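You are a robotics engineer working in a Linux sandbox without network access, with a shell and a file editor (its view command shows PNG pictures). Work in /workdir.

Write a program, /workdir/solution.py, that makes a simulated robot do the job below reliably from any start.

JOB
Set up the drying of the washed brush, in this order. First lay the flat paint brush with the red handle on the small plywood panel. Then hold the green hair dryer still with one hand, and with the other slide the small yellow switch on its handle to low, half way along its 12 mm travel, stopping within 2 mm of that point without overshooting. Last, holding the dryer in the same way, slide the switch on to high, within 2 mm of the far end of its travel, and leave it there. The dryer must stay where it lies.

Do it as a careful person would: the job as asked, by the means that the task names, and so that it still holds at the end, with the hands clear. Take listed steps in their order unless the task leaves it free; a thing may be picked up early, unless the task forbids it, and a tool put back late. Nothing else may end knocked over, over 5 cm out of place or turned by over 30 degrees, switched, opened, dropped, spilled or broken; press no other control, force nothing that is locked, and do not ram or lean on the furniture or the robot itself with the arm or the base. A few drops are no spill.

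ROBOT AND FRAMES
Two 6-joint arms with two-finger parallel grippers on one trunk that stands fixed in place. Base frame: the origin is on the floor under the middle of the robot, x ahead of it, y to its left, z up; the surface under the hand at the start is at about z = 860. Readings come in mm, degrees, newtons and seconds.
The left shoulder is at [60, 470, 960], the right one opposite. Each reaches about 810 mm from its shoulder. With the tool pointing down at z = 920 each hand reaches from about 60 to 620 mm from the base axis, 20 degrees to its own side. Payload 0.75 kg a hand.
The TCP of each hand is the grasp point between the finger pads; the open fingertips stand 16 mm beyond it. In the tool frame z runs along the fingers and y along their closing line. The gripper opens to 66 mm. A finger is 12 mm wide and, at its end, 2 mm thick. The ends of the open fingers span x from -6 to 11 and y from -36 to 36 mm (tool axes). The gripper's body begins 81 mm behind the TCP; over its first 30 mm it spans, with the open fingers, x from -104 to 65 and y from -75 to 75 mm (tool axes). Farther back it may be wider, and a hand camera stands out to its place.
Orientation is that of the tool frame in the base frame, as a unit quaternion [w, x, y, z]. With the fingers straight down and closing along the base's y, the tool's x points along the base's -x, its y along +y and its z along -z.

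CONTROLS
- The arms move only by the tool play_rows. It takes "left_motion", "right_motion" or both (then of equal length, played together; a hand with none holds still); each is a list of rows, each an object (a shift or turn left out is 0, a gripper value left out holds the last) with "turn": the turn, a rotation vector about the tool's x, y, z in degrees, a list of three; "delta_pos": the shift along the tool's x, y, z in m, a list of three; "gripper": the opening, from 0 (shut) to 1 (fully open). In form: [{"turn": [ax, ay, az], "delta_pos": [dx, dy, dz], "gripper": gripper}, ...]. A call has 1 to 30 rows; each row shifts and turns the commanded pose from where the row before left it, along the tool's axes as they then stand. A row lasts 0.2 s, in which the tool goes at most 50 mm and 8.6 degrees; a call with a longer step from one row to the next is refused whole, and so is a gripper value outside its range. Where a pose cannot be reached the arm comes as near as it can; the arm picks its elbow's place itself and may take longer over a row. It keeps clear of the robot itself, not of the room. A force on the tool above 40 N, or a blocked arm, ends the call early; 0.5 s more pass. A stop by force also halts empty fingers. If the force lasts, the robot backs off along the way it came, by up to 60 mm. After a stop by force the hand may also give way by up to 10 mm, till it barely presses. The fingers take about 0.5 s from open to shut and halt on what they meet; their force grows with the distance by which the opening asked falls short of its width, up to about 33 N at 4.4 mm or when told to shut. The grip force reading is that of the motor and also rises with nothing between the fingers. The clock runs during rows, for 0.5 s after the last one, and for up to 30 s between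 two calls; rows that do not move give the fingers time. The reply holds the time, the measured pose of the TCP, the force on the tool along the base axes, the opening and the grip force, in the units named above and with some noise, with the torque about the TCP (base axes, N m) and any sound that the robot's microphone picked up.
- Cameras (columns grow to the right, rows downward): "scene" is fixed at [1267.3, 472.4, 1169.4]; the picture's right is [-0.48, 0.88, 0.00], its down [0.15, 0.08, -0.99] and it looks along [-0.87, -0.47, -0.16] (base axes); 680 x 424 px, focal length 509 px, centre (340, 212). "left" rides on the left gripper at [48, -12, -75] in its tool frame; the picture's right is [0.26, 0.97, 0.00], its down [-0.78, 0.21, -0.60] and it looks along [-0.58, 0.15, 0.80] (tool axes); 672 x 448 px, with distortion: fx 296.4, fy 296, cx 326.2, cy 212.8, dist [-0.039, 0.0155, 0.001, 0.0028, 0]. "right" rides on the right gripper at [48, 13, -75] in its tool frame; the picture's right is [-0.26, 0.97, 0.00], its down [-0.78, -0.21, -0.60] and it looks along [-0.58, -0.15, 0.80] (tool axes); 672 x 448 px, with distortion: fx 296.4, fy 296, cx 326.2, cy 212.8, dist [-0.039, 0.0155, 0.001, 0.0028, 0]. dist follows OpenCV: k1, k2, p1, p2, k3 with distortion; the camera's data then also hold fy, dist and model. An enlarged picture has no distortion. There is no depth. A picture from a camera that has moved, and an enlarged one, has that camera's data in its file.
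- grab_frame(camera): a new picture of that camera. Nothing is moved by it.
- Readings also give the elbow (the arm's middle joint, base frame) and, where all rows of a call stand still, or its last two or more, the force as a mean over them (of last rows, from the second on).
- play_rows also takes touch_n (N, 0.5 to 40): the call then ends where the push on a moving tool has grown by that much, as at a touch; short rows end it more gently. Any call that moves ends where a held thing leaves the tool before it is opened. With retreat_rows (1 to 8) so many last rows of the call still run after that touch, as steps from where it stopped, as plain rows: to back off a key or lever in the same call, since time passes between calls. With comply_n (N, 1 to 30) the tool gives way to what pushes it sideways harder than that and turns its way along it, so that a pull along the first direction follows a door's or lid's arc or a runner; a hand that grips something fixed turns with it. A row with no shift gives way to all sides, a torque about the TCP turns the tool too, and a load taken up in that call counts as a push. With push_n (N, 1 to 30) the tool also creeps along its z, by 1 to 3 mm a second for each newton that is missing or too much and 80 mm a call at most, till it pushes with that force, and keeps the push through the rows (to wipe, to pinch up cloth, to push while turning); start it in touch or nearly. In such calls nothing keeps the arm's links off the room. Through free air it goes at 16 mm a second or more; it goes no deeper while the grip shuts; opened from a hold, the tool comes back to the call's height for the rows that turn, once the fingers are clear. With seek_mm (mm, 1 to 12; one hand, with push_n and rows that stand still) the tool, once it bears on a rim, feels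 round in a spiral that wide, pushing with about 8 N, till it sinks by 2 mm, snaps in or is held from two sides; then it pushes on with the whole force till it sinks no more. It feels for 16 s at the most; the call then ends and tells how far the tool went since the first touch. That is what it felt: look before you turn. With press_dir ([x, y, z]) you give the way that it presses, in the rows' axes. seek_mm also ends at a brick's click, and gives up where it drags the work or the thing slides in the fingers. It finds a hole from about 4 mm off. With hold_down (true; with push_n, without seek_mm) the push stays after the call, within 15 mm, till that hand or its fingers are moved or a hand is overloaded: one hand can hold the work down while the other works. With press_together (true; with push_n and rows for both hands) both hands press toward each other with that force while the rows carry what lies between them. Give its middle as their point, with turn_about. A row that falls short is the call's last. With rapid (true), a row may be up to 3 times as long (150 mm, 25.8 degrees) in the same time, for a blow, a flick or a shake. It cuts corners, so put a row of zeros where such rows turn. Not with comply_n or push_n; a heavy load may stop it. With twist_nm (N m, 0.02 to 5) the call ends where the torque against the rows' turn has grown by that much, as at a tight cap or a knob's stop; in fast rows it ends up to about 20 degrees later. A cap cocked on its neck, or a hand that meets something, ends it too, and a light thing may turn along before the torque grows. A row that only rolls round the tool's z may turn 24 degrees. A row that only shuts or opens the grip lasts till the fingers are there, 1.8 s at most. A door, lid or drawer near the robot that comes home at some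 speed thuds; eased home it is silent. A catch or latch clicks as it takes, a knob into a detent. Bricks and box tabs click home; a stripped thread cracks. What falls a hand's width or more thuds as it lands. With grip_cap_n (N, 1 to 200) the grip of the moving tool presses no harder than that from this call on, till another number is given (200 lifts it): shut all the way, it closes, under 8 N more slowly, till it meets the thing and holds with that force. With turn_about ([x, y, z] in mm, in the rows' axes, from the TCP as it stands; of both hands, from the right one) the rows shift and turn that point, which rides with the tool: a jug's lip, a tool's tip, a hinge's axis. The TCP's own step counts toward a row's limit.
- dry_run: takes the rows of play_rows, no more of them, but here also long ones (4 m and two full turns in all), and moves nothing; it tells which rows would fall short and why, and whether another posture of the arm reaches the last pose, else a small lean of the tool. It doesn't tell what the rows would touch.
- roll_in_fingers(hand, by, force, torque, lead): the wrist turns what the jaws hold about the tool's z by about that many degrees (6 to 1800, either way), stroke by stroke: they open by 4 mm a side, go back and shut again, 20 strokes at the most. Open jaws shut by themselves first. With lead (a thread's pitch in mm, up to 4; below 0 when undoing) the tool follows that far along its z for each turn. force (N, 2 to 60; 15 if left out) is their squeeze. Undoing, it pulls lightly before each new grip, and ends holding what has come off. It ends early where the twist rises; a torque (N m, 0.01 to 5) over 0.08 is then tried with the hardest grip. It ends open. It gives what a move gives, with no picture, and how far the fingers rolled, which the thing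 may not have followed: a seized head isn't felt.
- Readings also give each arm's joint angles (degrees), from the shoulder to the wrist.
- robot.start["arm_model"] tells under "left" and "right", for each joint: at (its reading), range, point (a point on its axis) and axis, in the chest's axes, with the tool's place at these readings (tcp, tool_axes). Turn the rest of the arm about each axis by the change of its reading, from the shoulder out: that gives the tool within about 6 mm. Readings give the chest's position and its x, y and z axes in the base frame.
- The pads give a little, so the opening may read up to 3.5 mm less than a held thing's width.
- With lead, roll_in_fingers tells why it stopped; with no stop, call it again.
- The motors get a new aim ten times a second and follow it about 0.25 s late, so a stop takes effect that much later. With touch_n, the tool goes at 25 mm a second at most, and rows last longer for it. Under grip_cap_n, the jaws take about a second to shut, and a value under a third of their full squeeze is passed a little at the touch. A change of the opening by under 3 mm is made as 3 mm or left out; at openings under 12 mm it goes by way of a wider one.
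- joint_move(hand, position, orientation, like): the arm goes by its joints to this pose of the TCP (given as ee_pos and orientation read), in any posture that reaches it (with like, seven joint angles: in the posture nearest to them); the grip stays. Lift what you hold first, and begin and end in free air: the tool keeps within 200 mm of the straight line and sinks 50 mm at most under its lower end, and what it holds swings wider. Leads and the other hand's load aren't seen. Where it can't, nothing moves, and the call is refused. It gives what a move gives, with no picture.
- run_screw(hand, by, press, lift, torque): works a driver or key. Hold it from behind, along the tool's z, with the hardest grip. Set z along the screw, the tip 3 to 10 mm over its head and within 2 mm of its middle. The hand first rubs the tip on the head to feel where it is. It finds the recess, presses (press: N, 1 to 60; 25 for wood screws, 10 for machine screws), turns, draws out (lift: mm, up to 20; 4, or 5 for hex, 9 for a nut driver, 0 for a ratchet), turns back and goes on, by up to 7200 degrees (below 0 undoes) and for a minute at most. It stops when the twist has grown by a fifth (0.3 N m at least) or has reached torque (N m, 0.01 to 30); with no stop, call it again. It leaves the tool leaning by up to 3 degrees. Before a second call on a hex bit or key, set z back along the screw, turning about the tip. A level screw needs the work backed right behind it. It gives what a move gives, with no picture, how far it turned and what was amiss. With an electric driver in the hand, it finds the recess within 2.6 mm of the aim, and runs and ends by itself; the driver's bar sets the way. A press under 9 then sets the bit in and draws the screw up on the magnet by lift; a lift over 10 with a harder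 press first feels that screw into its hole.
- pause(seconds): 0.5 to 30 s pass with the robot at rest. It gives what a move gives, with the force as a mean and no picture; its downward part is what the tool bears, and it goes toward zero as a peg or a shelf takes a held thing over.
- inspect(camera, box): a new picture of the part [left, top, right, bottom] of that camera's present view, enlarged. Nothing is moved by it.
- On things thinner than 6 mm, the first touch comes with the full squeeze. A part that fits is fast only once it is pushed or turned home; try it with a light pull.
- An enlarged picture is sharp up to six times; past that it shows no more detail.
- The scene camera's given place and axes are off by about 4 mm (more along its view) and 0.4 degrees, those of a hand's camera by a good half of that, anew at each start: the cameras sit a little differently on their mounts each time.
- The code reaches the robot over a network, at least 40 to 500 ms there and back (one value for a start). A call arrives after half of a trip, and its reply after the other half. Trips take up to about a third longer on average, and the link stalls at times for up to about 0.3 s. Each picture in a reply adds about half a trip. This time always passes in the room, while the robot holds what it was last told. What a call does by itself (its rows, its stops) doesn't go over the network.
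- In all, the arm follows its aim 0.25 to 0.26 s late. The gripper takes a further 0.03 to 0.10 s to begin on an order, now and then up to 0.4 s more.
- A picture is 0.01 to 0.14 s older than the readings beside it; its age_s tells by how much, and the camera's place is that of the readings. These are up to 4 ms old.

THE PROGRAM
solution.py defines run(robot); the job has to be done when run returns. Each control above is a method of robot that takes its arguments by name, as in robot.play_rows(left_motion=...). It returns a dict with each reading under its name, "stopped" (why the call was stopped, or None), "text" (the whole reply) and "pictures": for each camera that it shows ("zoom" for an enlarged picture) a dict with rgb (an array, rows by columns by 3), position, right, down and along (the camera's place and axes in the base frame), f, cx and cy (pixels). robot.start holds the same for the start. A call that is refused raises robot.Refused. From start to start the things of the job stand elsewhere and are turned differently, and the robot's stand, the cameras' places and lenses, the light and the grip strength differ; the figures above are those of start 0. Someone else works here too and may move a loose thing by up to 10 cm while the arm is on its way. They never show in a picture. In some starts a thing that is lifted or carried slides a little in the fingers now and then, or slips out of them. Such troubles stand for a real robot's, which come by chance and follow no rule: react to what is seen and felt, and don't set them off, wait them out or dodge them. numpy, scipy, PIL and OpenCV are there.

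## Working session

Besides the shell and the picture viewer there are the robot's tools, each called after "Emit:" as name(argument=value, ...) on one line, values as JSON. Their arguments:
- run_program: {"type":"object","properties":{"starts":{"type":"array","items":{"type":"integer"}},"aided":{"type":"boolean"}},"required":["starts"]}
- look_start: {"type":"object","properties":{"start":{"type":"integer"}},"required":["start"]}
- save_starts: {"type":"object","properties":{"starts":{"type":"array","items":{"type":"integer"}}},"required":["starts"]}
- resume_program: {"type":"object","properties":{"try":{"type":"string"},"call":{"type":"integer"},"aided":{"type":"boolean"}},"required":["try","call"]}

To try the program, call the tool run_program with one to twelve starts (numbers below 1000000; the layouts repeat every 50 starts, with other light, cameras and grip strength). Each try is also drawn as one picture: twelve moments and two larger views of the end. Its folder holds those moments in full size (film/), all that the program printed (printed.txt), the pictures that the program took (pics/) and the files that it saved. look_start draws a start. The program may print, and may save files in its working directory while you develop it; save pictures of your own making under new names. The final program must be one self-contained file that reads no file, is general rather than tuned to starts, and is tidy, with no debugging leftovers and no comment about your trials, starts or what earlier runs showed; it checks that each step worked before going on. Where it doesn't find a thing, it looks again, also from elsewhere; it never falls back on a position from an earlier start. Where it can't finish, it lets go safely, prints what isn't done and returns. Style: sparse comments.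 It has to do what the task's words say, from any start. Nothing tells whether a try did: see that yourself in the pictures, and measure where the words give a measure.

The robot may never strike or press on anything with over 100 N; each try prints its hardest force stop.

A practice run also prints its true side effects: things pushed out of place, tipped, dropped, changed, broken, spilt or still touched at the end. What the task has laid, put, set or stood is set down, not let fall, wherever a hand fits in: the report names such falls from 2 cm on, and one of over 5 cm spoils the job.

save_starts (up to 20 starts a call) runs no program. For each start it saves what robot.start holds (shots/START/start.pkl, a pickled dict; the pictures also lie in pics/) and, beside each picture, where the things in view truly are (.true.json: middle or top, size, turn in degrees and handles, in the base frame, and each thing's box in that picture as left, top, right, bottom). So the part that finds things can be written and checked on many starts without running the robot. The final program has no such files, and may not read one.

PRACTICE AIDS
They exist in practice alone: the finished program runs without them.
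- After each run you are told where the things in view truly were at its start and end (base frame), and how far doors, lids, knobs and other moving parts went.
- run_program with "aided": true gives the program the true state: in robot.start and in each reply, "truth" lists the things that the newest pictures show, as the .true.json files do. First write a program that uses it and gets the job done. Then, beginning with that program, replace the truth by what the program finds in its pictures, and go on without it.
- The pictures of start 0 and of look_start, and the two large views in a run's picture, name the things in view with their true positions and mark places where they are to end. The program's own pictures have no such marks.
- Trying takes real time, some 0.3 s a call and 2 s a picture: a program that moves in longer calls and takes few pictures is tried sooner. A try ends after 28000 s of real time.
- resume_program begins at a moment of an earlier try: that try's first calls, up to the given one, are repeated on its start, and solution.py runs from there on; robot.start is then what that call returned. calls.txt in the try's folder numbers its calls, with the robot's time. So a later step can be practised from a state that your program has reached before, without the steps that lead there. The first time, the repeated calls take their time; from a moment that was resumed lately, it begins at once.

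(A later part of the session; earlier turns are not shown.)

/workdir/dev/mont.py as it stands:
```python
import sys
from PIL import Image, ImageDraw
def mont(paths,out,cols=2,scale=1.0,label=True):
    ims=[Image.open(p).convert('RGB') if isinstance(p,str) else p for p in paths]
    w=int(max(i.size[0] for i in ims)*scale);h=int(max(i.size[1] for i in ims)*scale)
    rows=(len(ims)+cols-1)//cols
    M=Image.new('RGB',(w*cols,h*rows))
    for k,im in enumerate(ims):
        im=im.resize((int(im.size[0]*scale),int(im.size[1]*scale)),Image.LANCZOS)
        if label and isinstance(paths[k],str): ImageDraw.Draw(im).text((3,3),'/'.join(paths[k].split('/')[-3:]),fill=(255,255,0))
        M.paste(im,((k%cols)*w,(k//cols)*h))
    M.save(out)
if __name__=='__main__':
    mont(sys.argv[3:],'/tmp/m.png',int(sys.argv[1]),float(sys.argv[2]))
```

```bash
cd /workdir; cut -c1-190 runs/014_start0/printed.txt | sed -e 's/dryer \[.*F \[/F [/' | head -150
```

```text
  f001 c1 find dryer [ 369.3 -128.9  903. ] -139.4 up [1.4 8. ] err [ 9.8  5.3 -2.1 -1.1  0.9  0.6] {'yellow': (9, 0.9), 'plate': (11, 0.65), 'green': (94, 0.66)}
  f002 c1 find panel [377.1 230.1 863.7] 84.2 up [0.6 0.5] err [-28.9 -14.9 -14.3   0.6   0.4  -0.8] {'wood': (76, 0.95)}
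  f003 c1 find brush [ 568.6 -382.4  867.9] -135.4 up [-0.5 -0.1] err [16.6 14.6 -0.1  0.4 -0.3  0.6] {'red': (38, 1.0), 'bristle': (22, 0.96)}
 go c1-2 0.0s right [28.9 -8.9 93.7  0.  95.6 58.9] miss [-0.2 -0.2  0.3] w 66.0
 go c3-4 0.0s right [  0.  -16.5  99.8   0.   96.8  58.8] miss [-4.1  1.6  3.8] w 66.0
 go c4-5 0.0s left [-33.7  -2.7  74.7   0.  108.   33.4] miss [-1.2 -1.1 -1.8] w 66.0
  f004 c6 find panel [418.2 235.1 878.9] 83.4 up [-0.9 -1.8] err [12.2 -9.9  0.9 -1.1 -1.7 -1.5] {'wood': (77, 0.99)}
 learn c6-6 0.0s left [-0.  -0.2 -0.1 -0.   2.   0. ] mount [ 2.4  0.6 -2.1] True
  f005 c7 find dryer [ 368.9 -129.2  902.8] -139.3 up [1.6 8. ] err [ 9.4  5.  -2.3 -1.3  1.   0.7] {'yellow': (10, 1.0), 'plate': (11, 0.65), 'green': (95, 0.67)}
 go c7-8 0.0s left [  0.  -16.5  99.8   0.   96.8  33.1] miss [-0.6  2.4  4.8] w 66.0
 go c8-9 0.0s right [ 49.   13.4  69.3  -0.9  82.3 123.5] miss [2.5 2.2 0.2] w 66.0
  f006 c10 find dryer [ 356.7 -138.   904.5] -141.8 up [1.1 7.5] err [-2.8 -3.8 -0.6 -0.6  1.  -1.8] {'yellow': (29, 1.0), 'plate': (61, 0.94), 'green': (182, 1.0)}
 learn c10-10 0.0s right [ 0.  -0.1 -0.1 -0.5 -0.5 -0. ] mount [-2.2  1.9  2.7] True
 go c10-11 0.0s right [  0.  -16.5  99.8   0.   96.8 123.4] miss [-4.  -1.5  3.5] w 66.0
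 go c11-12 0.0s left [-54.9  29.5  48.7  -2.6  72.  125.2] miss [-0.8 -2.8  1.3] w 66.0
  f007 c13 find dryer [ 355.  -133.6  905.1] -142.1 up [-0.9  7.4] err [-4.5  0.7 -0.   0.8 -0.6 -2.1] {'yellow': (16, 0.67), 'plate': (39, 0.76), 'green': (163, 0.96)}
 learn c13-13 0.0s left [ 0.5  0.3 -0.5 -0.4  1.5 -0.2] mount [ 2.4  0.6 -2.1] True
 plan c6-13 6.6s holder right w 54 cost 1.0 at [-108.8   79.   -10.4] z [-0.2 -0.  -1. ] push 1.2 x [0.  0.8 0.6] z [ 0.   0.6 -0.8]
 go c13-14 0.0s left [  0.  -16.5  99.8   0.   96.8 124.4] miss [-2.4  0.9  4.1] w 66.0
 go c14-15 0.0s right [42.1 30.6 59.2 -8.5 81.1  3.9] miss [-0.3  3.5 -2.1] w 66.0
  f008 c16 fit dryer [ 360.9 -131.2  904.7] -141.6 up [-0.   7.8] err [ 1.4  3.  -0.4 -0.1 -0.1 -1.6] {'green': (77, 0.83)}
 settle c16-19 0.0s right miss [ 1.7 -0.7  0.4 -0.1 -0.1 -0. ] lag [-1.6  1.4  6.6]
  f009 c20 fit dryer [ 360.7 -131.   905.1] -141.7 up [0.1 7.8] err [ 1.3  3.2  0.  -0.2  0.  -1.7] {'green': (62, 0.64)}
 settle c20-23 0.0s right miss [ 0.1  0.6  0.3  0.3 -0.   0.1] lag [-0.2  1.6  4.5]
 jaws c23-24 0.0s right (0, 16) w 54.8 F 16.4
 jaws c24-25 0.0s left (0,) w 0.0 F 25.8
 go c25-26 0.0s left [-69.6  20.3  86.6  21.7  33.5 148.3] miss [-3.8 -4.3  5.4] w 0.0
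  f010 c27 fit dryer [ 355.8 -138.3  906.4] -140.9 up [-0.5  7.3] err [-2.7 -5.1  1.3  0.6 -0.1 -0.9] {'yellow': (43, 1.0), 'plate': (59, 0.97), 'green': (47, 0.92)}
 watch c27-28 0.1s tip [-13.7 -71.9  73.1] s -0.23 true -0.0 F [ -5.3 -12.6   2.7] hold [-6.9, -7.0, 0.7]
 settle c28-31 0.0s left miss [ 1.3  0.4  0.5 -0.1 -0.   0.1] lag [-0.3  4.1 -4.7]
 watch c31-32 0.1s tip [  2.  -42.3  35.3] s -0.23 true -0.0 F [ -5.2 -16.5   2. ] hold [-7.0, -5.2, 1.6]
 settle c32-34 0.0s left miss [-0.7  0.2 -1.1  0.  -0.1  0.1] lag [-0.6  2.8 -4.7]
 watch c34-35 0.1s tip [ -0.  -25.2  14.4] s -0.18 true -0.0 F [ -5.6 -17.4   2.6] hold [-5.8, -4.2, 0.8]
 settle c35-37 0.0s left miss [ 0.1  0.2 -0.1  0.  -0.   0.1] lag [-0.8  3.1 -5.1]
 watch c37-38 0.1s tip [  0.8 -18.5   3.6] s -0.16 true -0.0 F [ -5.1 -17.4   3.8] hold [-7.4, -6.0, 1.4]
 watch c41-42 0.1s tip [ -0.8 -12.1   3.1] s -0.10 true -0.0 F [ -6.4 -18.6   2.3] hold [-5.9, -4.8, 1.2]
 watch c43-44 0.1s tip [ -0.2 -10.1   3. ] s 0.04 true -0.0 F [ -6.4 -18.7   2.8] hold [-4.8, -5.4, 1.4]
 watch c45-46 0.1s tip [-1.2 -9.1  2.8] s 0.10 true -0.0 F [ -5.9 -19.1   2.5] hold [-5.1, -4.3, 1.7]
 watch c48-49 0.1s tip [ 1.4 -8.2  3.4] s 0.19 true -0.0 F [ -3.4 -15.6   3.5] hold [-4.7, -4.7, 2.0]
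 watch c50-51 0.1s tip [ 0.8 -7.4  3.1] s 0.23 true -0.0 F [ -3.4 -13.6   3.1] hold [-3.7, -3.9, 1.4]
 watch c52-53 0.1s tip [-1.8 -5.9  2.8] s 0.35 true 0.1 F [ -7.  -19.2   3.5] hold [-3.8, -4.0, 1.1]
 watch c54-55 0.1s tip [-1.4 -5.4  3.4] s 0.36 true 0.2 F [ -6.7 -19.1   3.3] hold [-3.4, -2.8, 1.8]
 watch c56-57 0.1s tip [ 0.2 -4.4  4.1] s 0.34 true 0.2 F [-2.1 -7.8  5.1] hold [-3.3, -4.1, 2.3]
 watch c59-60 0.1s tip [ 0.6 -2.9  3.8] s 1.54 true 1.4 F [ -7.3 -21.    3.2] hold [-3.3, -4.1, 1.9]
 watch c61-62 0.1s tip [ 0.4 -1.7  3.8] s 3.02 true 2.9 F [ -7.8 -20.3   4.6] hold [-2.9, -2.5, 3.4]
 watch c64-65 0.1s tip [ 0.7 -0.4  4. ] s 3.99 true 3.8 F [ -6.  -20.4   5.1] hold [-3.6, -2.5, 2.1]
 watch c67-68 0.1s tip [0.2 0.7 4.2] s 5.14 true 5.0 F [ -5.7 -18.2   6.2] hold [-2.9, -2.7, 1.9]
 watch c71-72 0.1s tip [ 0.  -3.3  2.7] s 2.92 true 2.7 F [ 4.8 12.6  6. ] hold [-1.1, -1.2, 2.8]
 back_off c68-72 0.1s 
 watch c73-74 0.1s tip [-0.1 -3.5  2.4] s 2.78 true 2.5 F [0.4 0.7 3.7] hold [-2.2, -2.1, 2.2]
 watch c76-77 0.1s tip [-0.2 -4.   2.3] s 2.37 true 2.1 F [-2.  -7.   5.6] hold [-1.8, -1.3, 2.6]
 watch c78-79 0.1s tip [-0.1 -4.3  2.6] s 2.15 true 1.9 F [-2.4 -6.9  4.9] hold [-1.2, -1.1, 2.5]
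 watch c81-82 0.1s tip [-0.  -3.8  2.7] s 2.88 true 2.6 F [0.5 2.6 6.4] hold [-1.2, -1.8, 3.5]
 watch c83-84 0.1s tip [-0.  -3.7  2.5] s 3.07 true 2.8 F [0.6 1.7 6.7] hold [-1.9, -1.1, 2.4]
 watch c86-87 0.1s tip [ 0.2 -3.2  2.8] s 3.32 true 3.0 F [ -7.1 -19.2   4.2] hold [-1.0, -1.6, 2.2]
 watch c88-89 0.1s tip [-0.1 -2.3  2.7] s 4.45 true 4.1 F [ -3.4 -11.5   6. ] hold [-1.2, -1.2, 3.0]
   [sound] 91 ['heard: click']
  f035 c93 fit dryer [ 357.  -136.6  906.4] -141.0 up [0.7 8.6] err [-1.4 -2.3  2.2 -1.1 -0.  -1. ] {'yellow': (37, 0.54), 'plate': (76, 0.94), 'green': (70, 0.62)}
Switch: the switch is not in sight.
 go c94-95 0.0s left [  0.  -16.5  99.8   0.   96.8 150.1] miss [-3.6  0.7  3.2] w 0.0
 jaws c95-96 0.0s left (66.0,) w 65.8 F 0.0
 jaws c96-97 0.0s right (66.0,) w 65.8 F 0.2
 go c98-99 0.0s right [  0.  -16.5  99.8   0.   96.8   4.3] miss [ 0.4  0.3 -5.4] w 65.8
 jaws c99-100 0.0s right (66.0,) w 65.8 F 0.0
  f036 c101 find dryer [ 366.4 -130.   902.9] -138.5 up [1.5 8.2] err [ 9.   4.3 -2.2 -1.3  0.8  1.5] {'yellow': (10, 1.0), 'plate': (10, 0.59), 'green': (98, 0.69)}
 go c101-102 0.0s right [ 44.6  22.2  54.8   0.  102.9 -31.1] miss [-0.7  1.7 -1.3] w 65.8
  f037 c103 find dryer [ 357.7 -135.5  905.6] -141.9 up [0.4 7.9] err [ 0.3 -1.2  0.5 -0.4  0.2 -1.9] {'yellow': (34, 1.0), 'plate': (68, 0.93), 'green': (158, 0.98)}
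 learn c103-103 0.0s right [ 0.  -0.1 -0.1 -0.5 -0.6 -0.1] mount [-2.2  1.9  2.7] True
 go c103-104 0.0s right [  0.  -16.5  99.8   0.   96.8 -31.1] miss [-1.7  0.2  2.1] w 65.8
 go c104-105 0.0s left [-56.6  34.8  37.5  -1.8  77.7 153.4] miss [ 1.3 -2.1  2.5] w 65.8
  f038 c106 find dryer [ 359.6 -137.6  905.6] -141.4 up [-0.4  8. ] err [ 2.1 -3.3  0.4  0.  -0.5 -1.4] {'yellow': (25, 1.0), 'plate': (50, 0.89), 'green': (146, 1.0)}
 learn c106-106 0.0s left [ 0.7  0.2 -0.4 -0.7  1.7  0. ] mount [ 2.4  0.6 -2.1] True
 plan c100-106 6.4s holder right w 54 cost 1.0 at [-108.8   79.   -10.4] z [-0.2 -0.  -1. ] push 1.2 x [0.  0.8 0.6] z [ 0.   0.6 -0.8]
 go c106-107 0.0s left [  0.  -16.5  99.8   0.   96.8 153.4] miss [-3.8  3.1  2.6] w 65.8
 go c107-108 0.0s right [42.6 30.2 59.9 -8.6 80.9  4.4] miss [ 2.5  2.2 -3.1] w 65.8
  f039 c109 fit dryer [ 359.7 -131.6  905.8] -141.8 up [0.1 7.8] err [ 2.2  2.6  0.7 -0.1 -0.  -1.8] {'green': (95, 0.99)}
 settle c109-112 0.0s right miss [-0.1  1.5  0.3 -0.   0.4  0.3] lag [0.  1.5 7.5]
  f040 c113 fit dryer [ 360.2 -130.8  905.6] -141.7 up [0.3 7.8] err [ 2.7  3.4  0.4 -0.3  0.1 -1.7] {'green': (63, 0.65)}
 settle c113-124 0.0s right miss [-0.   0.3  0.9  0.3 -0.2  0.3] lag [ -3.4  -0.5 -15.5]
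 jaws c124-125 0.0s right (0, 16) w 54.8 F 15.9
 jaws c125-126 0.0s left (0,) w 0.0 F 25.8
 go c126-127 0.0s left [-70.   19.7  87.4  22.2  33.4 147.5] miss [-3.7 -7.8  4. ] w 0.0
  f041 c128 fit dryer [ 356.  -135.9  905.2] -140.9 up [-1.   6.9] err [-2.5 -2.6  0.1  1.2 -0.3 -0.9] {'yellow': (42, 1.0), 'plate': (55, 0.9), 'green': (48, 0.96)}
 watch c128-129 0.1s tip [-13.2 -76.8  75.6] s -0.21 true -0.0 F [ -4.2 -12.2   0.6] hold [9.3, 7.6, 0.3]
 settle c129-132 0.0s left miss [ 0.4  0.4 -1.3 -0.2  0.3 -0.5] lag [ 3.   3.5 -4.5]
 watch c132-133 0.1s tip [  0.7 -41.7  37.2] s -0.23 true -0.0 F [ -7.7 -16.3   1.7] hold [6.7, 6.2, -0.8]
 settle c133-136 0.0s left miss [ 0.   1.   1.  -0.  -0.   0.2] lag [-0.7  2.6 -5.4]
 watch c136-137 0.1s tip [  0.9 -25.3  12. ] s -0.16 true -0.0 F [ -3.9 -16.3   3.1] hold [6.3, 5.6, -0.6]
 settle c137-139 0.0s left miss [-0.5 -0.3  0.5  0.  -0.2  0.1] lag [ 0.3  3.8 -6.5]
 watch c139-140 0.1s tip [ -0.4 -18.6   2.6] s -0.15 true -0.0 F [ -5.1 -17.3   2.8] hold [5.1, 4.5, -0.9]
 watch c144-145 0.1s tip [  0.1 -12.6   2. ] s -0.11 true -0.0 F [ -7.7 -18.7   2.5] hold [4.5, 3.1, 0.5]
 watch c146-147 0.1s tip [ 0.1 -9.9  3.3] s 0.07 true -0.0 F [ -2.6 -10.5   4.1] hold [4.5, 3.2, -0.5]
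 watch c148-149 0.1s tip [  1.  -10.    2.8] s 0.10 true -0.0 F [ -5.4 -16.7   3.7] hold [4.0, 3.9, -0.5]
 watch c150-151 0.1s tip [ 0.7 -8.   2.7] s 0.12 true -0.0 F [ -5.5 -17.9   2.3] hold [4.5, 2.7, -0.4]
 watch c152-153 0.1s tip [-0.8 -7.9  2.4] s 0.12 true -0.0 F [ -4.1 -15.4   2.2] hold [3.2, 3.4, -3.3]
 watch c154-155 0.1s tip [-3.5 -5.8  3.7] s 0.11 true -0.0 F [ -6.4 -16.3   2.5] hold [3.6, 2.6, -3.2]
 watch c156-157 0.1s tip [-1.5 -5.8  3.3] s 0.13 true 0.0 F [ -6.6 -19.5   2.8] hold [3.6, 2.9, -3.9]
 watch c158-159 0.1s tip [-0.7 -5.6  3.2] s 0.38 true 0.3 F [ -8.3 -21.    3. ] hold [3.9, 3.4, -3.3]
 watch c160-161 0.1s tip [ 1.  -5.4  3.4] s 0.29 true 0.2 F [ -6.5 -18.9   4.8] hold [3.1, 3.0, -3.4]
 watch c162-163 0.1s tip [ 1.9 -4.2  4. ] s 0.40 true 0.3 F [-1.6 -3.1  4.4] hold [3.4, 1.8, -4.3]
 watch c165-166 0.1s tip [ 1.5 -3.9  4. ] s 0.52 true 0.4 F [ -6.2 -19.5   4.8] hold [2.7, 1.5, -2.8]
 watch c167-168 0.1s tip [ 1.2 -3.8  3.8] s 0.72 true 0.6 F [-1.3 -7.6  5.7] hold [2.6, 1.3, -3.5]
 watch c169-170 0.1s tip [ 1.3 -3.5  3.8] s 1.05 true 0.9 F [ -5.7 -20.1   5.3] hold [2.6, 1.8, -2.9]
 watch c171-172 0.1s tip [ 1.3 -3.6  4.2] s 1.26 true 1.1 F [ -4.5 -20.9   5. ] hold [3.7, 1.3, -3.3]
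 watch c173-174 0.1s tip [ 1.2 -3.3  4.1] s 1.49 true 1.3 F [ 2.1 -4.5  7.3] hold [2.2, 2.7, -3.4]
 watch c175-176 0.1s tip [ 1.3 -2.2  4.1] s 2.40 true 2.3 F [ -2.9 -15.4   5.2] hold [3.6, 2.5, -3.4]
 watch c177-178 0.1s tip [ 0.8 -2.   4. ] s 2.53 true 2.4 F [ -4.7 -19.6   6.5] hold [2.5, 2.8, -4.2]
 watch c179-180 0.1s tip [ 0.8 -0.6  4.4] s 3.92 true 3.8 F [ -4.1 -19.3   6.5] hold [3.4, 1.6, -3.3]
 watch c181-182 0.1s tip [0.9 0.9 3.9] s 5.46 true 5.3 F [ -4.3 -18.4   6.6] hold [2.4, 2.1, -3.3]
   [sound] 184 ['heard: click']
  f065 c186 fit dryer [ 357.4 -135.9  905.9] -140.9 up [-2.4  8.1] err [-2.1 -1.7 -1.2  1.2 -2.1 -0.9] {'yellow': (32, 0.52), 'plate': (66, 0.88), 'green': (58, 0.55)}
Switch: the switch is not in sight.
 go c187-188 0.0s left [  0.  -16.5  99.8   0.   96.8 151. ] miss [-3.8  0.   3.8] w 0.0
 jaws c188-189 0.0s left (66.0,) w 66.0 F 0.0
 jaws c189-190 0.0s right (66.0,) w 65.8 F 0.1
 go c191-192 0.0s right [  0.  -16.5  99.8   0.   96.8   3.9] miss [-4.1 -1.4  3.8] w 65.8
 jaws c192-193 0.0s right (66.0,) w 65.8 F 0.1
  f066 c194 find dryer [ 366.9 -128.7  902.8] -139.4 up [1.4 8.2] err [ 8.7  3.8 -2.3 -1.3  0.8  1.6] {'yellow': (9, 0.9), 'plate': (10, 0.59), 'green': (97, 0.68)}
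 go c194-195 0.0s right [ 44.6  22.5  54.4   0.  103.1 -31.1] miss [ 1.7  3.5 -4.1] w 65.8
  f067 c196 find dryer [ 358.7 -134.   905.9] -142.2 up [0.3 7.9] err [ 0.5 -1.5  0.8 -0.4  0.1 -1.2] {'yellow': (33, 1.0), 'plate': (67, 0.94), 'green': (161, 0.99)}
 learn c196-196 0.0s right [ 0.  -0.1 -0.1 -0.4 -0.6 -0.1] mount [-2.2  1.9  2.7] True
 go c196-197 0.0s right [  0.  -16.5  99.8   0.   96.8 -31.1] miss [-3.9 -1.7  2.7] w 65.8
 go c197-198 0.0s left [-56.5  34.6  37.8  -1.8  77.6 153.4] miss [ 0.  -0.2  4. ] w 66.0
  f068 c199 find dryer [ 359.1 -134.1  905.2] -141.8 up [-0.4  7.8] err [ 0.9 -1.6  0.1  0.1 -0.4 -0.8] {'yellow': (25, 1.0), 'plate': (50, 0.89), 'green': (146, 0.99)}
 learn c199-199 0.0s left [ 0.8  0.1 -0.4 -1.   1.7  0.2] mount [ 2.4  0.6 -2.1] True
 plan c193-199 6.9s holder right w 54 cost 1.0 at [-108.8   79.   -10.4] z [-0.2 -0.  -1. ] push 1.2 x [0.  0.8 0.6] z [ 0.   0.6 -0.8]
 go c199-200 0.0s left [  0.  -16.5  99.8   0.   96.8 153.4] miss [-4.6  1.9  0.6] w 66.0
 go c200-201 0.0s right [42.6 30.4 59.5 -8.7 81.1  4.7] miss [ 0.6  2.5 -2.9] w 65.8
  f069 c202 fit dryer [ 360.4 -130.   905.2] -142.0 up [-0.1  7.7] err [ 2.2  2.5  0.1  0.  -0.1 -1. ] {'green': (88, 0.94)}
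 settle c202-205 0.0s right miss [ 0.7  1.   1.5 -0.  -0.4  0.1] lag [-2.8  2.6  6.3]
  f070 c206 fit dryer [ 360.1 -130.   905.6] -142.0 up [0.1 7.8] err [ 1.9  2.5  0.5 -0.2  0.  -1. ] {'green': (61, 0.63)}
 settle c206-212 0.0s right miss [ 0.4 -0.   0.2  0.1 -0.3  0. ] lag [-0.9 -2.1  2.4]
 jaws c212-213 0.0s right (0, 16) w 55.2 F 14.3
 jaws c213-214 0.0s left (0,) w 0.0 F 24.5
 go c214-215 0.0s left [-69.7  19.5  87.8  21.7  33.  148.3] miss [-2.1 -4.9  3.9] w 0.0
  f071 c216 fit dryer [ 355.5 -134.4  905.4] -140.5 up [-0.7  6.7] err [-1.9 -2.1  0.3  1.2  0.1 -0.5] {'yellow': (43, 1.0), 'plate': (55, 0.9), 'green': (46, 0.92)}
 watch c216-217 0.1s tip [-10.8 -74.7  75.6] s -0.25 true -0.0 F [ -6.8 -13.4   1.6] hold [-6.3, -5.2, -0.4]
 settle c217-220 0.0s left miss [ 1.3  0.7 -0.5  0.1 -0.1  0.3] lag [ 0.6  3.9 -4.1]
 watch c220-221 0.1s tip [  2.4 -42.2  36.6] s -0.23 true -0.0 F [ -6.1 -15.9   1.2] hold [-6.3, -5.3, 0.7]
 settle c221-223 0.0s left miss [ 1.  -0.6 -1.3 -0.   0.2 -0.1] lag [-0.5  2.3 -5. ]
 watch c223-224 0.1s tip [  0.8 -26.5  14.3] s -0.20 true -0.0 F [ -5.2 -16.3   3.6] hold [-5.1, -4.3, 0.1]
 settle c224-226 0.0s left miss [ 0.2  0.7 -0.6 -0.   0.   0.1] lag [-0.7  1.  -3.3]
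 watch c226-227 0.1s tip [  1.1 -18.4   3.8] s -0.16 true -0.0 F [ -5.3 -18.7   0.9] hold [-5.2, -4.6, 0.6]
 watch c230-231 0.1s tip [ -0.2 -12.4   2.8] s -0.12 true -0.0 F [ -5.4 -19.4   1.3] hold [-4.4, -3.7, 1.8]
 watch c233-234 0.1s tip [  0.6 -10.6   3.6] s 0.06 true -0.0 F [ -6.2 -18.6   3.5] hold [-4.1, -2.9, 1.2]
 watch c235-236 0.1s tip [ 0.  -8.8  3. ] s 0.13 true -0.0 F [ -6.6 -18.9   2.2] hold [-2.8, -2.6, 1.4]
 watch c237-238 0.1s tip [ 0.1 -7.7  3.9] s 0.17 true -0.0 F [ -5.6 -19.7   2.3] hold [-3.5, -3.7, 1.5]
 watch c239-240 0.1s tip [-0.3 -7.5  3.8] s 0.20 true -0.0 F [ -2.2 -11.8   3.7] hold [-3.2, -3.4, 1.0]
 watch c241-242 0.1s tip [-1.7 -6.5  2.5] s 0.23 true 0.1 F [ -4.3 -10.    3.8] hold [-2.8, -3.1, 1.9]
 watch c243-244 0.1s tip [-2.  -5.7  3.1] s 0.35 true 0.2 F [ -6.4 -20.5   3.9] hold [-2.3, -3.3, 1.4]
```

```bash
cd /workdir; cut -c1-190 runs/014_start0/printed.txt | sed -e 's/dryer \[.*F \[/F [/' -e 's/hold \[.*//' | tail -n +151 | grep -E "watch|sound|back_off|Switch" | grep -vE "true -?0\.[0-3] " | head -120
```

```text
 watch c245-246 0.1s tip [-2.  -5.3  3. ] s 0.73 true 0.6 F [ -7.9 -21.    5. ] 
 watch c249-250 0.1s tip [-1.2 -4.1  3.7] s 1.10 true 0.9 F [ -7.4 -22.2   3.1] 
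 watch c251-252 0.1s tip [-1.  -2.3  4.5] s 2.11 true 1.9 F [-2.6 -3.   5.7] 
 watch c253-254 0.1s tip [-0.8 -1.5  4.2] s 2.55 true 2.4 F [ -8.8 -20.    4. ] 
 watch c255-256 0.1s tip [-0.6 -0.4  4.1] s 4.32 true 4.1 F [ -8.7 -18.6   5.9] 
   [sound] 258 ['heard: click']
 back_off c256-260 0.1s 
 watch c267-268 0.1s tip [-0.1 -3.4  3.7] s 1.16 true 1.0 F [ -8.5 -18.4   6.9] 
 watch c270-271 0.1s tip [-0.  -2.1  3.8] s 2.63 true 2.5 F [ -9.8 -17.    9.1] 
 watch c272-273 0.1s tip [-0.3 -1.6  3.7] s 3.12 true 3.1 F [ -9.6 -16.2   7.8] 
 watch c274-275 0.1s tip [-0.2 -0.9  4. ] s 3.90 true 3.7 F [ -8.1 -17.5   8.9] 
 watch c276-277 0.1s tip [-0.   0.1  3.6] s 5.24 true 5.1 F [ -7.9 -17.4   8.4] 
   [sound] 279 ['heard: click']
Switch: the switch is not in sight.
 watch c343-344 0.1s tip [-0.6 -4.2  3.8] s 0.65 true 0.4 F [ -6.1 -19.5   4.1] 
 watch c345-346 0.1s tip [-0.6 -4.1  3.6] s 1.00 true 0.8 F [ -6.8 -21.4   4.9] 
 watch c347-348 0.1s tip [-0.8 -3.   3.5] s 1.95 true 1.7 F [ -6.9 -21.2   4.3] 
 watch c349-350 0.1s tip [-0.8 -2.1  3.5] s 2.95 true 2.7 F [ -6.9 -21.1   4. ] 
 watch c352-353 0.1s tip [-0.3 -0.7  3.4] s 4.25 true 4.0 F [ -7.4 -19.6   4.3] 
   [sound] 356 ['heard: click']
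 watch c356-357 0.1s tip [-0.6 -3.5  3.8] s 1.23 true 0.9 F [ 2.9 11.7  4.5] 
 back_off c353-357 0.1s 
 watch c358-359 0.1s tip [-0.5 -4.1  3.6] s 0.93 true 0.7 F [0.1 2.1 4.9] 
 watch c364-365 0.1s tip [-0.3 -4.9  3.3] s 0.73 true 0.4 F [ -8.8 -20.1   5.4] 
 watch c366-367 0.1s tip [-0.4 -4.6  3.2] s 0.98 true 0.7 F [ -5.1 -10.2   6. ] 
 watch c368-369 0.1s tip [ 0.  -2.4  3.6] s 2.50 true 2.3 F [2.  6.9 6.4] 
 watch c370-371 0.1s tip [-0.1 -3.4  3.5] s 1.71 true 1.5 F [ -6.5 -13.6   4.5] 
 watch c373-374 0.1s tip [ 0.2 -2.7  3.5] s 2.33 true 2.1 F [ -6.8 -18.4   6.2] 
 watch c376-377 0.1s tip [ 0.  -1.6  3.5] s 3.77 true 3.6 F [ -8.3 -18.4   6.3] 
 watch c378-379 0.1s tip [ 0.2 -1.   3.7] s 4.16 true 4.0 F [ -7.3 -18.2   6.6] 
 watch c380-381 0.1s tip [-0.   0.6  3.4] s 5.77 true 5.6 F [ -7.5 -17.7   5.7] 
   [sound] 384 ['heard: click']
Switch: the switch is not in sight.
 watch c447-448 0.1s tip [-2.2 -7.2  3.6] s 0.53 true 0.5 F [ -8.6 -25.1   2.2] 
 watch c449-450 0.1s tip [-2.1 -6.8  3.7] s 0.65 true 0.6 F [-10.  -25.7   2.3] 
 watch c451-452 0.1s tip [-2.  -5.9  3.8] s 1.48 true 1.5 F [ -9.7 -24.7   4.6] 
 watch c453-454 0.1s tip [-1.8 -5.5  4. ] s 1.99 true 2.0 F [ -6.1 -13.6   5.6] 
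 watch c455-456 0.1s tip [-0.7 -3.3  3.7] s 3.41 true 3.4 F [ -9.7 -23.9   4.4] 
 watch c457-458 0.1s tip [-0.3 -2.4  4.1] s 4.55 true 4.5 F [ -9.2 -25.4   3.2] 
   [sound] 461 ['heard: click']
 watch c461-462 0.1s tip [-0.7 -6.2  3.5] s 0.88 true 0.8 F [ 1.8 13.8  7.9] 
 back_off c458-462 0.1s 
 watch c469-470 0.1s tip [-0.1 -6.4  3.7] s 0.70 true 0.6 F [ -9.3 -19.9   7.5] 
 watch c471-472 0.1s tip [-0.1 -5.   4. ] s 2.01 true 2.0 F [-3.8 -4.8  7.9] 
 watch c473-474 0.1s tip [-0.1 -4.5  4. ] s 2.31 true 2.2 F [ -5.9 -10.9   9.5] 
 watch c475-476 0.1s tip [-0.1 -3.5  3.6] s 3.69 true 3.7 F [-10.6 -21.9   7.1] 
 watch c477-478 0.1s tip [-0.1 -1.9  4.1] s 5.13 true 5.1 F [ -8.7 -22.4   6. ] 
 watch c480-481 0.1s tip [ 0.3 -5.3  3.8] s 1.57 true 1.5 F [-1.2  7.7  8.7] 
 back_off c478-481 0.1s 
   [sound] 482 ['heard: click']
 watch c482-483 0.1s tip [ 0.1 -5.8  3.6] s 0.86 true 0.8 F [ -7.2 -13.4   8.3] 
 watch c485-486 0.1s tip [ 0.  -5.3  3.8] s 2.23 true 2.1 F [ 2.5 16.9 12.4] 
 watch c487-488 0.1s tip [ 0.2 -5.   3.9] s 2.30 true 2.2 F [ -8.2 -13.1   8.4] 
 watch c489-490 0.1s tip [ 0.1 -5.4  3.7] s 1.88 true 1.8 F [ -8.8 -20.    7.8] 
 watch c491-492 0.1s tip [ 0.1 -4.9  3.7] s 2.36 true 2.3 F [-10.8 -20.8   8.9] 
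 watch c493-494 0.1s tip [ 0.  -4.4  3.7] s 2.59 true 2.5 F [ -5.8 -13.4  10.1] 
 watch c495-496 0.1s tip [ 0.  -2.9  3.5] s 4.04 true 4.0 F [ -9.  -19.8   9.9] 
 watch c497-498 0.1s tip [ 0.2 -1.7  3.8] s 5.40 true 5.4 F [-10.3 -19.9   8.8] 
 watch c500-501 0.1s tip [ 0.1 -5.8  2.9] s 1.35 true 1.3 F [ 2.  13.9 12.3] 
 back_off c498-501 0.1s 
Switch: the switch does not stay at low.
   [sound] 502 ['heard: click']
    SwitchJob(r).run()
```

```bash
cd /workdir; for r in 2 4; do cut -c1-190 runs/014_start$r/printed.txt | sed -e 's/dryer \[.*F \[/F [/' -e 's/hold \[.*//' | grep -E "watch|sound|back_off|Switch|plan|learn" | head -110; done
```

```text
 learn c8-8 0.0s left [-0.   0.1  0.   0.9 -0.6  0. ] mount [-2.8  0.9  1.8] True
 learn c12-12 0.0s right [-0.  -0.1 -0.3  3.9 -1.3  0.5] mount [-0.8 -0.5 -0.9] True
 learn c15-15 0.0s left [-0.3 -1.6  2.   1.3  1.2  0.2] mount [-2.8  0.9  1.8] True
 plan c8-15 5.2s holder left w 54 cost 0.4 at [-111.7   79.6  -13.6] z [ 0.5 -0.2 -0.8] push 0.0 x [0.  1.  0.1] z [ 0.   0.1 -1. ]
 watch c39-40 0.1s tip [ -9.8 -29.6  96.3] s -0.12 true -0.0 F [  5.1 -13.1  -2.6] 
 watch c43-44 0.1s tip [ -3.7 -24.5  40.6] s -0.22 true -0.0 F [-1.3  0.1  5.2] 
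 watch c53-54 0.1s tip [ -1.4 -20.2  14. ] s -0.28 true -0.0 F [-1.1  6.7 -4.7] 
 watch c59-60 0.1s tip [ -0.1 -17.8   1.9] s -0.26 true -0.0 F [  5.3 -14.9  -1.2] 
 watch c63-64 0.1s tip [ -1.1 -12.    3.8] s 0.13 true -0.0 F [  3.4 -16.3  -0.2] 
 watch c65-66 0.1s tip [  0.1 -11.4   3. ] s 0.16 true -0.0 F [  3.1 -15.7  -1. ] 
 watch c67-68 0.1s tip [-0.7 -9.3  2. ] s 0.21 true 0.0 F [  3.6 -16.1  -0.2] 
 watch c69-70 0.1s tip [-0.4 -8.9  2.2] s 0.32 true 0.2 F [  2.9 -17.7   0.3] 
 watch c71-72 0.1s tip [ 0.  -8.2  2.3] s 0.77 true 0.6 F [-0.8 -0.4  3.7] 
 watch c73-74 0.1s tip [ 0.3 -8.2  2.1] s 0.80 true 0.6 F [  1.9 -12.7   0.7] 
 watch c75-76 0.1s tip [ 0.3 -7.4  2.1] s 1.39 true 1.2 F [ 0.9 -1.3  2.3] 
 watch c78-79 0.1s tip [ 0.5 -7.2  2.2] s 1.77 true 1.6 F [  3.6 -14.1  -1.8] 
 watch c80-81 0.1s tip [ 0.5 -6.7  4.2] s 2.63 true 2.5 F [  3.3 -15.6  -1.9] 
 watch c82-83 0.1s tip [ 0.1 -4.   5.9] s 5.35 true 5.2 F [  2.9 -17.   -0.2] 
 watch c85-86 0.1s tip [-0.5 -7.8  1. ] s 5.53 true 5.4 F [-3.3 12.3  2.4] 
 back_off c83-86 0.1s 
 watch c96-97 0.1s tip [-0.9 -7.8  6.2] s 5.51 true 5.4 F [ 2.  -7.9 -5.5] 
 watch c99-100 0.1s tip [ 0.8 -5.7  9.2] s 5.51 true 5.4 F [  3.7 -15.4   0.8] 
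 watch c101-102 0.1s tip [-0.3 -3.9  8.7] s 5.51 true 5.4 F [ 0.6 -1.7  5.4] 
 watch c103-104 0.1s tip [-1.5 -4.5  3.4] s 5.61 true 5.5 F [ 0.5 -6.6  2.4] 
 watch c105-106 0.1s tip [-0.5 -4.8  2. ] s 5.60 true 5.5 F [  2.6 -16.4  -0.9] 
 watch c107-108 0.1s tip [-0.1 -3.5  2.5] s 5.61 true 5.5 F [  2.9 -16.1   0.6] 
 watch c109-110 0.1s tip [-0.1 -3.2  2.4] s 5.80 true 5.7 F [  3.7 -16.5   0.5] 
 watch c111-112 0.1s tip [-0.2 -1.3  2.9] s 7.75 true 7.7 F [  2.5 -17.6  -0.2] 
   [sound] 113 ['heard: click']
 watch c113-114 0.1s tip [0.6 0.1 3.2] s 11.93 true 11.9 F [  3.3 -17.4   0.1] 
 watch c116-117 0.1s tip [ 1.9 -2.6  0.7] s 12.09 true 12.0 F [-1.8 12.5  3.9] 
 back_off c114-117 0.1s 
 learn c6-6 0.0s left [-0.  -0.1 -0.   0.6  0.7 -0. ] mount [-0.1 -0.5  0.7] True
 learn c10-10 0.0s right [-0.   0.1 -0.2  4.5 -1.2  0.5] mount [-1.4  1.6 -2.4] True
 learn c13-13 0.0s left [-0.3 -1.7  1.8  0.7  1.   2.6] mount [-0.1 -0.5  0.7] True
 plan c6-13 6.8s holder left w 38 cost 1.1 at [ -0.  -76.7 -13.8] z [ 0.   0.6 -0.8] push 2.5 x [ 0.   1.  -0.1] z [-0.5 -0.1 -0.8]
Switch: the dryer is not where the left hand saw it.
 learn c23-23 0.0s right [-0.   0.1 -0.2  4.6 -1.4  0.5] mount [-1.4  1.6 -2.4] True
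 learn c26-26 0.0s left [-0.1 -2.2  2.6  0.7  0.6  3. ] mount [-0.1 -0.5  0.7] True
 plan c20-26 6.3s holder left w 38 cost 1.1 at [ -0.  -76.7 -13.8] z [ 0.   0.6 -0.8] push 3.2 x [ 0.   1.  -0.3] z [-0.3 -0.2 -0.9]
Switch: the dryer is not where the left hand saw it.
 learn c35-35 0.0s right [-0.   0.2 -0.2  4.6 -1.4  0.5] mount [-1.4  1.6 -2.4] True
 learn c38-38 0.0s left [-0.  -2.5  3.1  0.7  0.2  3.2] mount [-0.1 -0.5  0.7] True
 plan c32-38 6.3s holder left w 38 cost 1.1 at [ -0.  -76.7 -13.8] z [ 0.   0.6 -0.8] push 3.2 x [ 0.   1.  -0.3] z [-0.3 -0.2 -0.9]
 watch c53-54 0.1s tip [27.5  2.1 82.4] s -0.29 true -0.0 F [21.2 -5.6 -8.4] 
 watch c57-58 0.1s tip [  9.7 -11.2  40.3] s -0.42 true -0.0 F [-3.5  1.3  6.7] 
 watch c60-61 0.1s tip [  4.2 -14.8  14.5] s -0.55 true -0.0 F [1.9 0.3 3.9] 
 watch c63-64 0.1s tip [ -0.8 -17.9   4. ] s -0.56 true -0.0 F [-4.5  2.1  7.2] 
 watch c68-69 0.1s tip [  0.6 -13.5   1.9] s 0.09 true -0.0 F [-4.5  2.   5.2] 
 watch c72-73 0.1s tip [ 0.5 -9.9  4.7] s 0.14 true -0.0 F [21.1 -5.7 -6.3] 
 watch c74-75 0.1s tip [ 0.2 -9.3  3.3] s 0.11 true -0.0 F [22.  -4.3 -6.8] 
 watch c76-77 0.1s tip [-0.2 -9.3  2.9] s 0.14 true -0.0 F [20.9 -6.  -7. ] 
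 watch c79-80 0.1s tip [-1.3 -7.1  2.8] s 0.28 true -0.0 F [-5.2  1.7  5.4] 
 watch c81-82 0.1s tip [-0.8 -6.2  1.7] s 0.32 true -0.0 F [-9.2  2.7  6.9] 
 watch c83-84 0.1s tip [ 1.3 -6.3  2. ] s 0.32 true 0.0 F [19.4 -6.5 -7.1] 
 watch c85-86 0.1s tip [ 1.2 -5.9  2. ] s 0.33 true -0.0 F [17.9 -4.6 -6.3] 
 watch c87-88 0.1s tip [ 0.7 -5.4  2.2] s 0.33 true 0.0 F [15.  -4.8 -4.8] 
 watch c89-90 0.1s tip [-0.7 -4.   5.8] s 0.35 true 0.0 F [21.1 -7.3 -7.1] 
 watch c91-92 0.1s tip [-2.  -3.7  5.7] s 0.36 true 0.0 F [-6.3  3.3  7.1] 
 watch c93-94 0.1s tip [-1.  -4.4  1.2] s 0.49 true 0.2 F [-11.4   4.    8.3] 
 watch c95-96 0.1s tip [ 2.4 -5.2  0.1] s 0.46 true 0.1 F [19.6 -6.  -7.1] 
 watch c97-98 0.1s tip [ 1.4 -4.   2.6] s 0.44 true 0.1 F [14.8 -4.8 -6.2] 
 watch c99-100 0.1s tip [ 0.7 -4.   2.7] s 0.42 true 0.1 F [11.  -3.6 -2.5] 
 watch c102-103 0.1s tip [-1.4 -2.9  3.4] s 0.53 true 0.2 F [-3.5  0.   3.1] 
 watch c105-106 0.1s tip [ 0.3 -2.9  4.2] s 0.51 true 0.2 F [14.6 -4.3 -4.2] 
 watch c110-111 0.1s tip [-1.  -2.4  3.8] s 1.09 true 0.7 F [-2.1  0.5  6.8] 
 watch c112-113 0.1s tip [-1.3 -2.3  3.6] s 1.23 true 0.9 F [-0.3 -1.4  2.8] 
 watch c114-115 0.1s tip [ 0.8 -2.5  3.4] s 0.95 true 0.5 F [20.1 -9.1 -6.3] 
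 watch c117-118 0.1s tip [ 0.8 -1.9  3.4] s 1.72 true 1.3 F [11.2 -5.5  0.2] 
 watch c119-120 0.1s tip [-0.5 -0.4  3.5] s 2.92 true 2.6 F [ 4.3 -2.3  3.2] 
 watch c121-122 0.1s tip [-0.5  0.4  3.5] s 3.81 true 3.5 F [ 6.8 -3.1  2.7] 
 watch c123-124 0.1s tip [-0.   2.7  3.1] s 6.67 true 6.8 F [10.  -4.1  1.3] 
 watch c127-128 0.1s tip [-0.5 -1.5  0.8] s 7.21 true 6.9 F [ 5.  -0.6  0.9] 
 back_off c124-128 0.1s 
 watch c131-132 0.1s tip [-0.6 -2.   0.5] s 7.21 true 6.9 F [ 8.7 -2.3 -4.7] 
 watch c133-134 0.1s tip [ 0.1 -2.9  0.5] s 7.22 true 6.9 F [11.7 -3.8 -6.2] 
 watch c135-136 0.1s tip [-0.4 -3.   1. ] s 7.22 true 6.9 F [-9.4  3.3  3.1] 
 watch c139-140 0.1s tip [-1.  -3.1  0.3] s 7.22 true 6.9 F [-9.3  1.8 -0.5] 
 watch c141-142 0.1s tip [ 1.  -4.  -0.2] s 7.21 true 6.9 F [-0.3 -0.7 -6.9] 
 watch c143-144 0.1s tip [ 0.7 -3.7  2.3] s 7.22 true 6.9 F [ 6.1 -2.6 -8.7] 
 watch c145-146 0.1s tip [-0.8 -3.   3.7] s 7.22 true 6.9 F [-7.7  1.7 -1.1] 
 watch c148-149 0.1s tip [-0.7 -2.3  4. ] s 7.23 true 6.9 F [-14.3   2.9   1.3] 
 watch c150-151 0.1s tip [-0.7 -1.   3.9] s 7.25 true 6.9 F [-7.9  1.3 -2.7] 
 watch c152-153 0.1s tip [-0.3  0.5  4. ] s 7.22 true 6.9 F [-17.8   4.    3. ] 
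 watch c154-155 0.1s tip [3.3 2.3 3.3] s 7.22 true 6.9 F [ 9.  -4.1 -8.3] 
 watch c156-157 0.1s tip [1.4 3.4 7.4] s 7.21 true 6.9 F [ 8.2 -2.9 -5.4] 
 watch c159-160 0.1s tip [-1.   4.9  8.2] s 7.24 true 6.9 F [-2.1  1.1  3.8] 
 watch c162-163 0.1s tip [-0.9  0.7  5.5] s 7.23 true 6.9 F [-1.3  1.4  3.5] 
 back_off c160-163 0.1s 
Switch: the switch does not follow the finger.
 learn c173-173 0.0s right [-0.   0.2 -0.2  4.6 -1.5  0.5] mount [-1.4  1.6 -2.4] True
 learn c176-176 0.0s left [ 0.  -2.7  3.5  0.7 -0.   3.3] mount [-0.1 -0.5  0.7] True
 plan c170-176 6.6s holder left w 38 cost 1.1 at [ -0.  -76.7 -13.8] z [ 0.   0.6 -0.8] push 3.2 x [ 0.   1.  -0.3] z [-0.3 -0.2 -0.9]
 watch c189-190 0.1s tip [25.6  4.4 85.8] s 6.72 true 6.9 F [20.8 -4.8 -8.4] 
 watch c193-194 0.1s tip [11.7 -1.1 39.8] s 6.92 true 6.9 F [-3.4  1.6  6.7] 
 watch c200-201 0.1s tip [ 4.  -9.9 13.1] s 6.96 true 6.9 F [11.8 -4.4 -4.9] 
 watch c204-205 0.1s tip [ -1.2 -12.1   3.1] s 6.97 true 6.9 F [-2.1  2.6  4.2] 
 watch c211-212 0.1s tip [-1.  -8.1  0.2] s 7.08 true 6.9 F [-9.9  3.6  5. ] 
 watch c220-221 0.1s tip [-1.7 -4.1  3.4] s 7.14 true 6.9 F [-9.6  2.2  2.6] 
 watch c222-223 0.1s tip [-0.9 -3.8  3. ] s 7.14 true 6.9 F [ 4.6 -3.1 -4.4] 
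 watch c224-225 0.1s tip [ 0.6 -1.9  2.7] s 7.15 true 6.9 F [ 5.  -2.7 -5.3] 
 watch c226-227 0.1s tip [ 0.9 -1.   2.9] s 7.14 true 6.9 F [ 8.2 -4.2 -6.1] 
 watch c228-229 0.1s tip [0.7 0.1 5.1] s 7.16 true 6.9 F [15.  -5.5 -7.7] 
 watch c230-231 0.1s tip [0.9 0.8 5.3] s 7.16 true 6.9 F [ 3.9 -1.2 -1.2] 
 watch c233-234 0.1s tip [-0.3  0.1  5.9] s 7.17 true 6.9 F [ 7.7 -2.2 -0.1] 
 watch c235-236 0.1s tip [0.5 0.9 5.4] s 7.17 true 6.9 F [22.3 -6.3 -6.6] 
 watch c237-238 0.1s tip [0.9 2.3 4.8] s 7.17 true 6.9 F [ 8.3 -0.8  0.6] 
 watch c239-240 0.1s tip [0.6 1.7 4.2] s 7.17 true 6.9 F [ 9.2 -2.3  0.2] 
 watch c241-242 0.1s tip [-0.   1.5  2.9] s 7.17 true 6.9 F [15.4 -4.7 -2.9] 
 watch c243-244 0.1s tip [0.3 2.9 2. ] s 7.21 true 6.9 F [18.9 -6.  -5.1] 
 watch c245-246 0.1s tip [-1.5  5.2  3.6] s 8.28 true 8.0 F [21.9 -6.7 -6.4] 
   [sound] 247 ['heard: click']
 watch c247-248 0.1s tip [-1.1  6.6  3.4] s 12.20 true 11.9 F [17.5 -6.2 -4.6] 
 watch c250-251 0.1s tip [-0.9  3.2 -0.1] s 12.22 true 12.0 F [-8.   4.3  7.5] 
 back_off c248-251 0.1s 
```

```bash
cd /workdir; grep -n "plan c" runs/014_start0/printed.txt | cut -c1-200; ls runs/014_start0/f0[12]* | head -30 | tr '\n' ' '; python3 dev/mont.py 2 1 runs/014_start0/f019* runs/014_start0/f024* runs/014_start0/f026* runs/014_start0/f027*
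```

```text
18: plan c6-13 6.6s holder right w 54 cost 1.0 at [-108.8   79.   -10.4] z [-0.2 -0.  -1. ] push 1.2 x [0.  0.8 0.6] z [ 0.   0.6 -0.8]
73: plan c100-106 6.4s holder right w 54 cost 1.0 at [-108.8   79.   -10.4] z [-0.2 -0.  -1. ] push 1.2 x [0.  0.8 0.6] z [ 0.   0.6 -0.8]
126: plan c193-199 6.9s holder right w 54 cost 1.0 at [-108.8   79.   -10.4] z [-0.2 -0.  -1. ] push 1.2 x [0.  0.8 0.6] z [ 0.   0.6 -0.8]
183: plan c288-294 5.5s holder right w 54 cost 1.0 at [-108.8   79.   -10.4] z [-0.2 -0.  -1. ] push 1.2 x [0.  0.8 0.6] z [ 0.   0.6 -0.8]
245: plan c392-398 5.6s holder right w 54 cost 1.4 at [-108.8   80.4  -10.6] z [-0.2 -0.3 -1. ] push 0.8 x [0.  0.9 0.4] z [ 0.   0.4 -0.9]
runs/014_start0/f010_fit_dryer.jpg runs/014_start0/f011_fit_dryer.jpg runs/014_start0/f012_fit_dryer.jpg runs/014_start0/f013_fit_dryer.jpg runs/014_start0/f014_fit_dryer.jpg runs/014_start0/f015_fit_dryer.jpg runs/014_start0/f016_fit_dryer.jpg runs/014_start0/f017_fit_dryer.jpg runs/014_start0/f018_fit_dryer.jpg runs/014_start0/f019_fit_dryer.jpg runs/014_start0/f020_fit_dryer.jpg runs/014_start0/f021_fit_dryer.jpg runs/014_start0/f022_fit_dryer.jpg runs/014_start0/f023_fit_dryer.jpg runs/014_start0/f024_fit_dryer.jpg runs/014_start0/f025_fit_dryer.jpg runs/014_start0/f026_fit_dryer.jpg runs/014_start0/f027_fit_dryer.jpg runs/014_start0/f028_fit_dryer.jpg runs/014_start0/f029_fit_dryer.jpg 
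```

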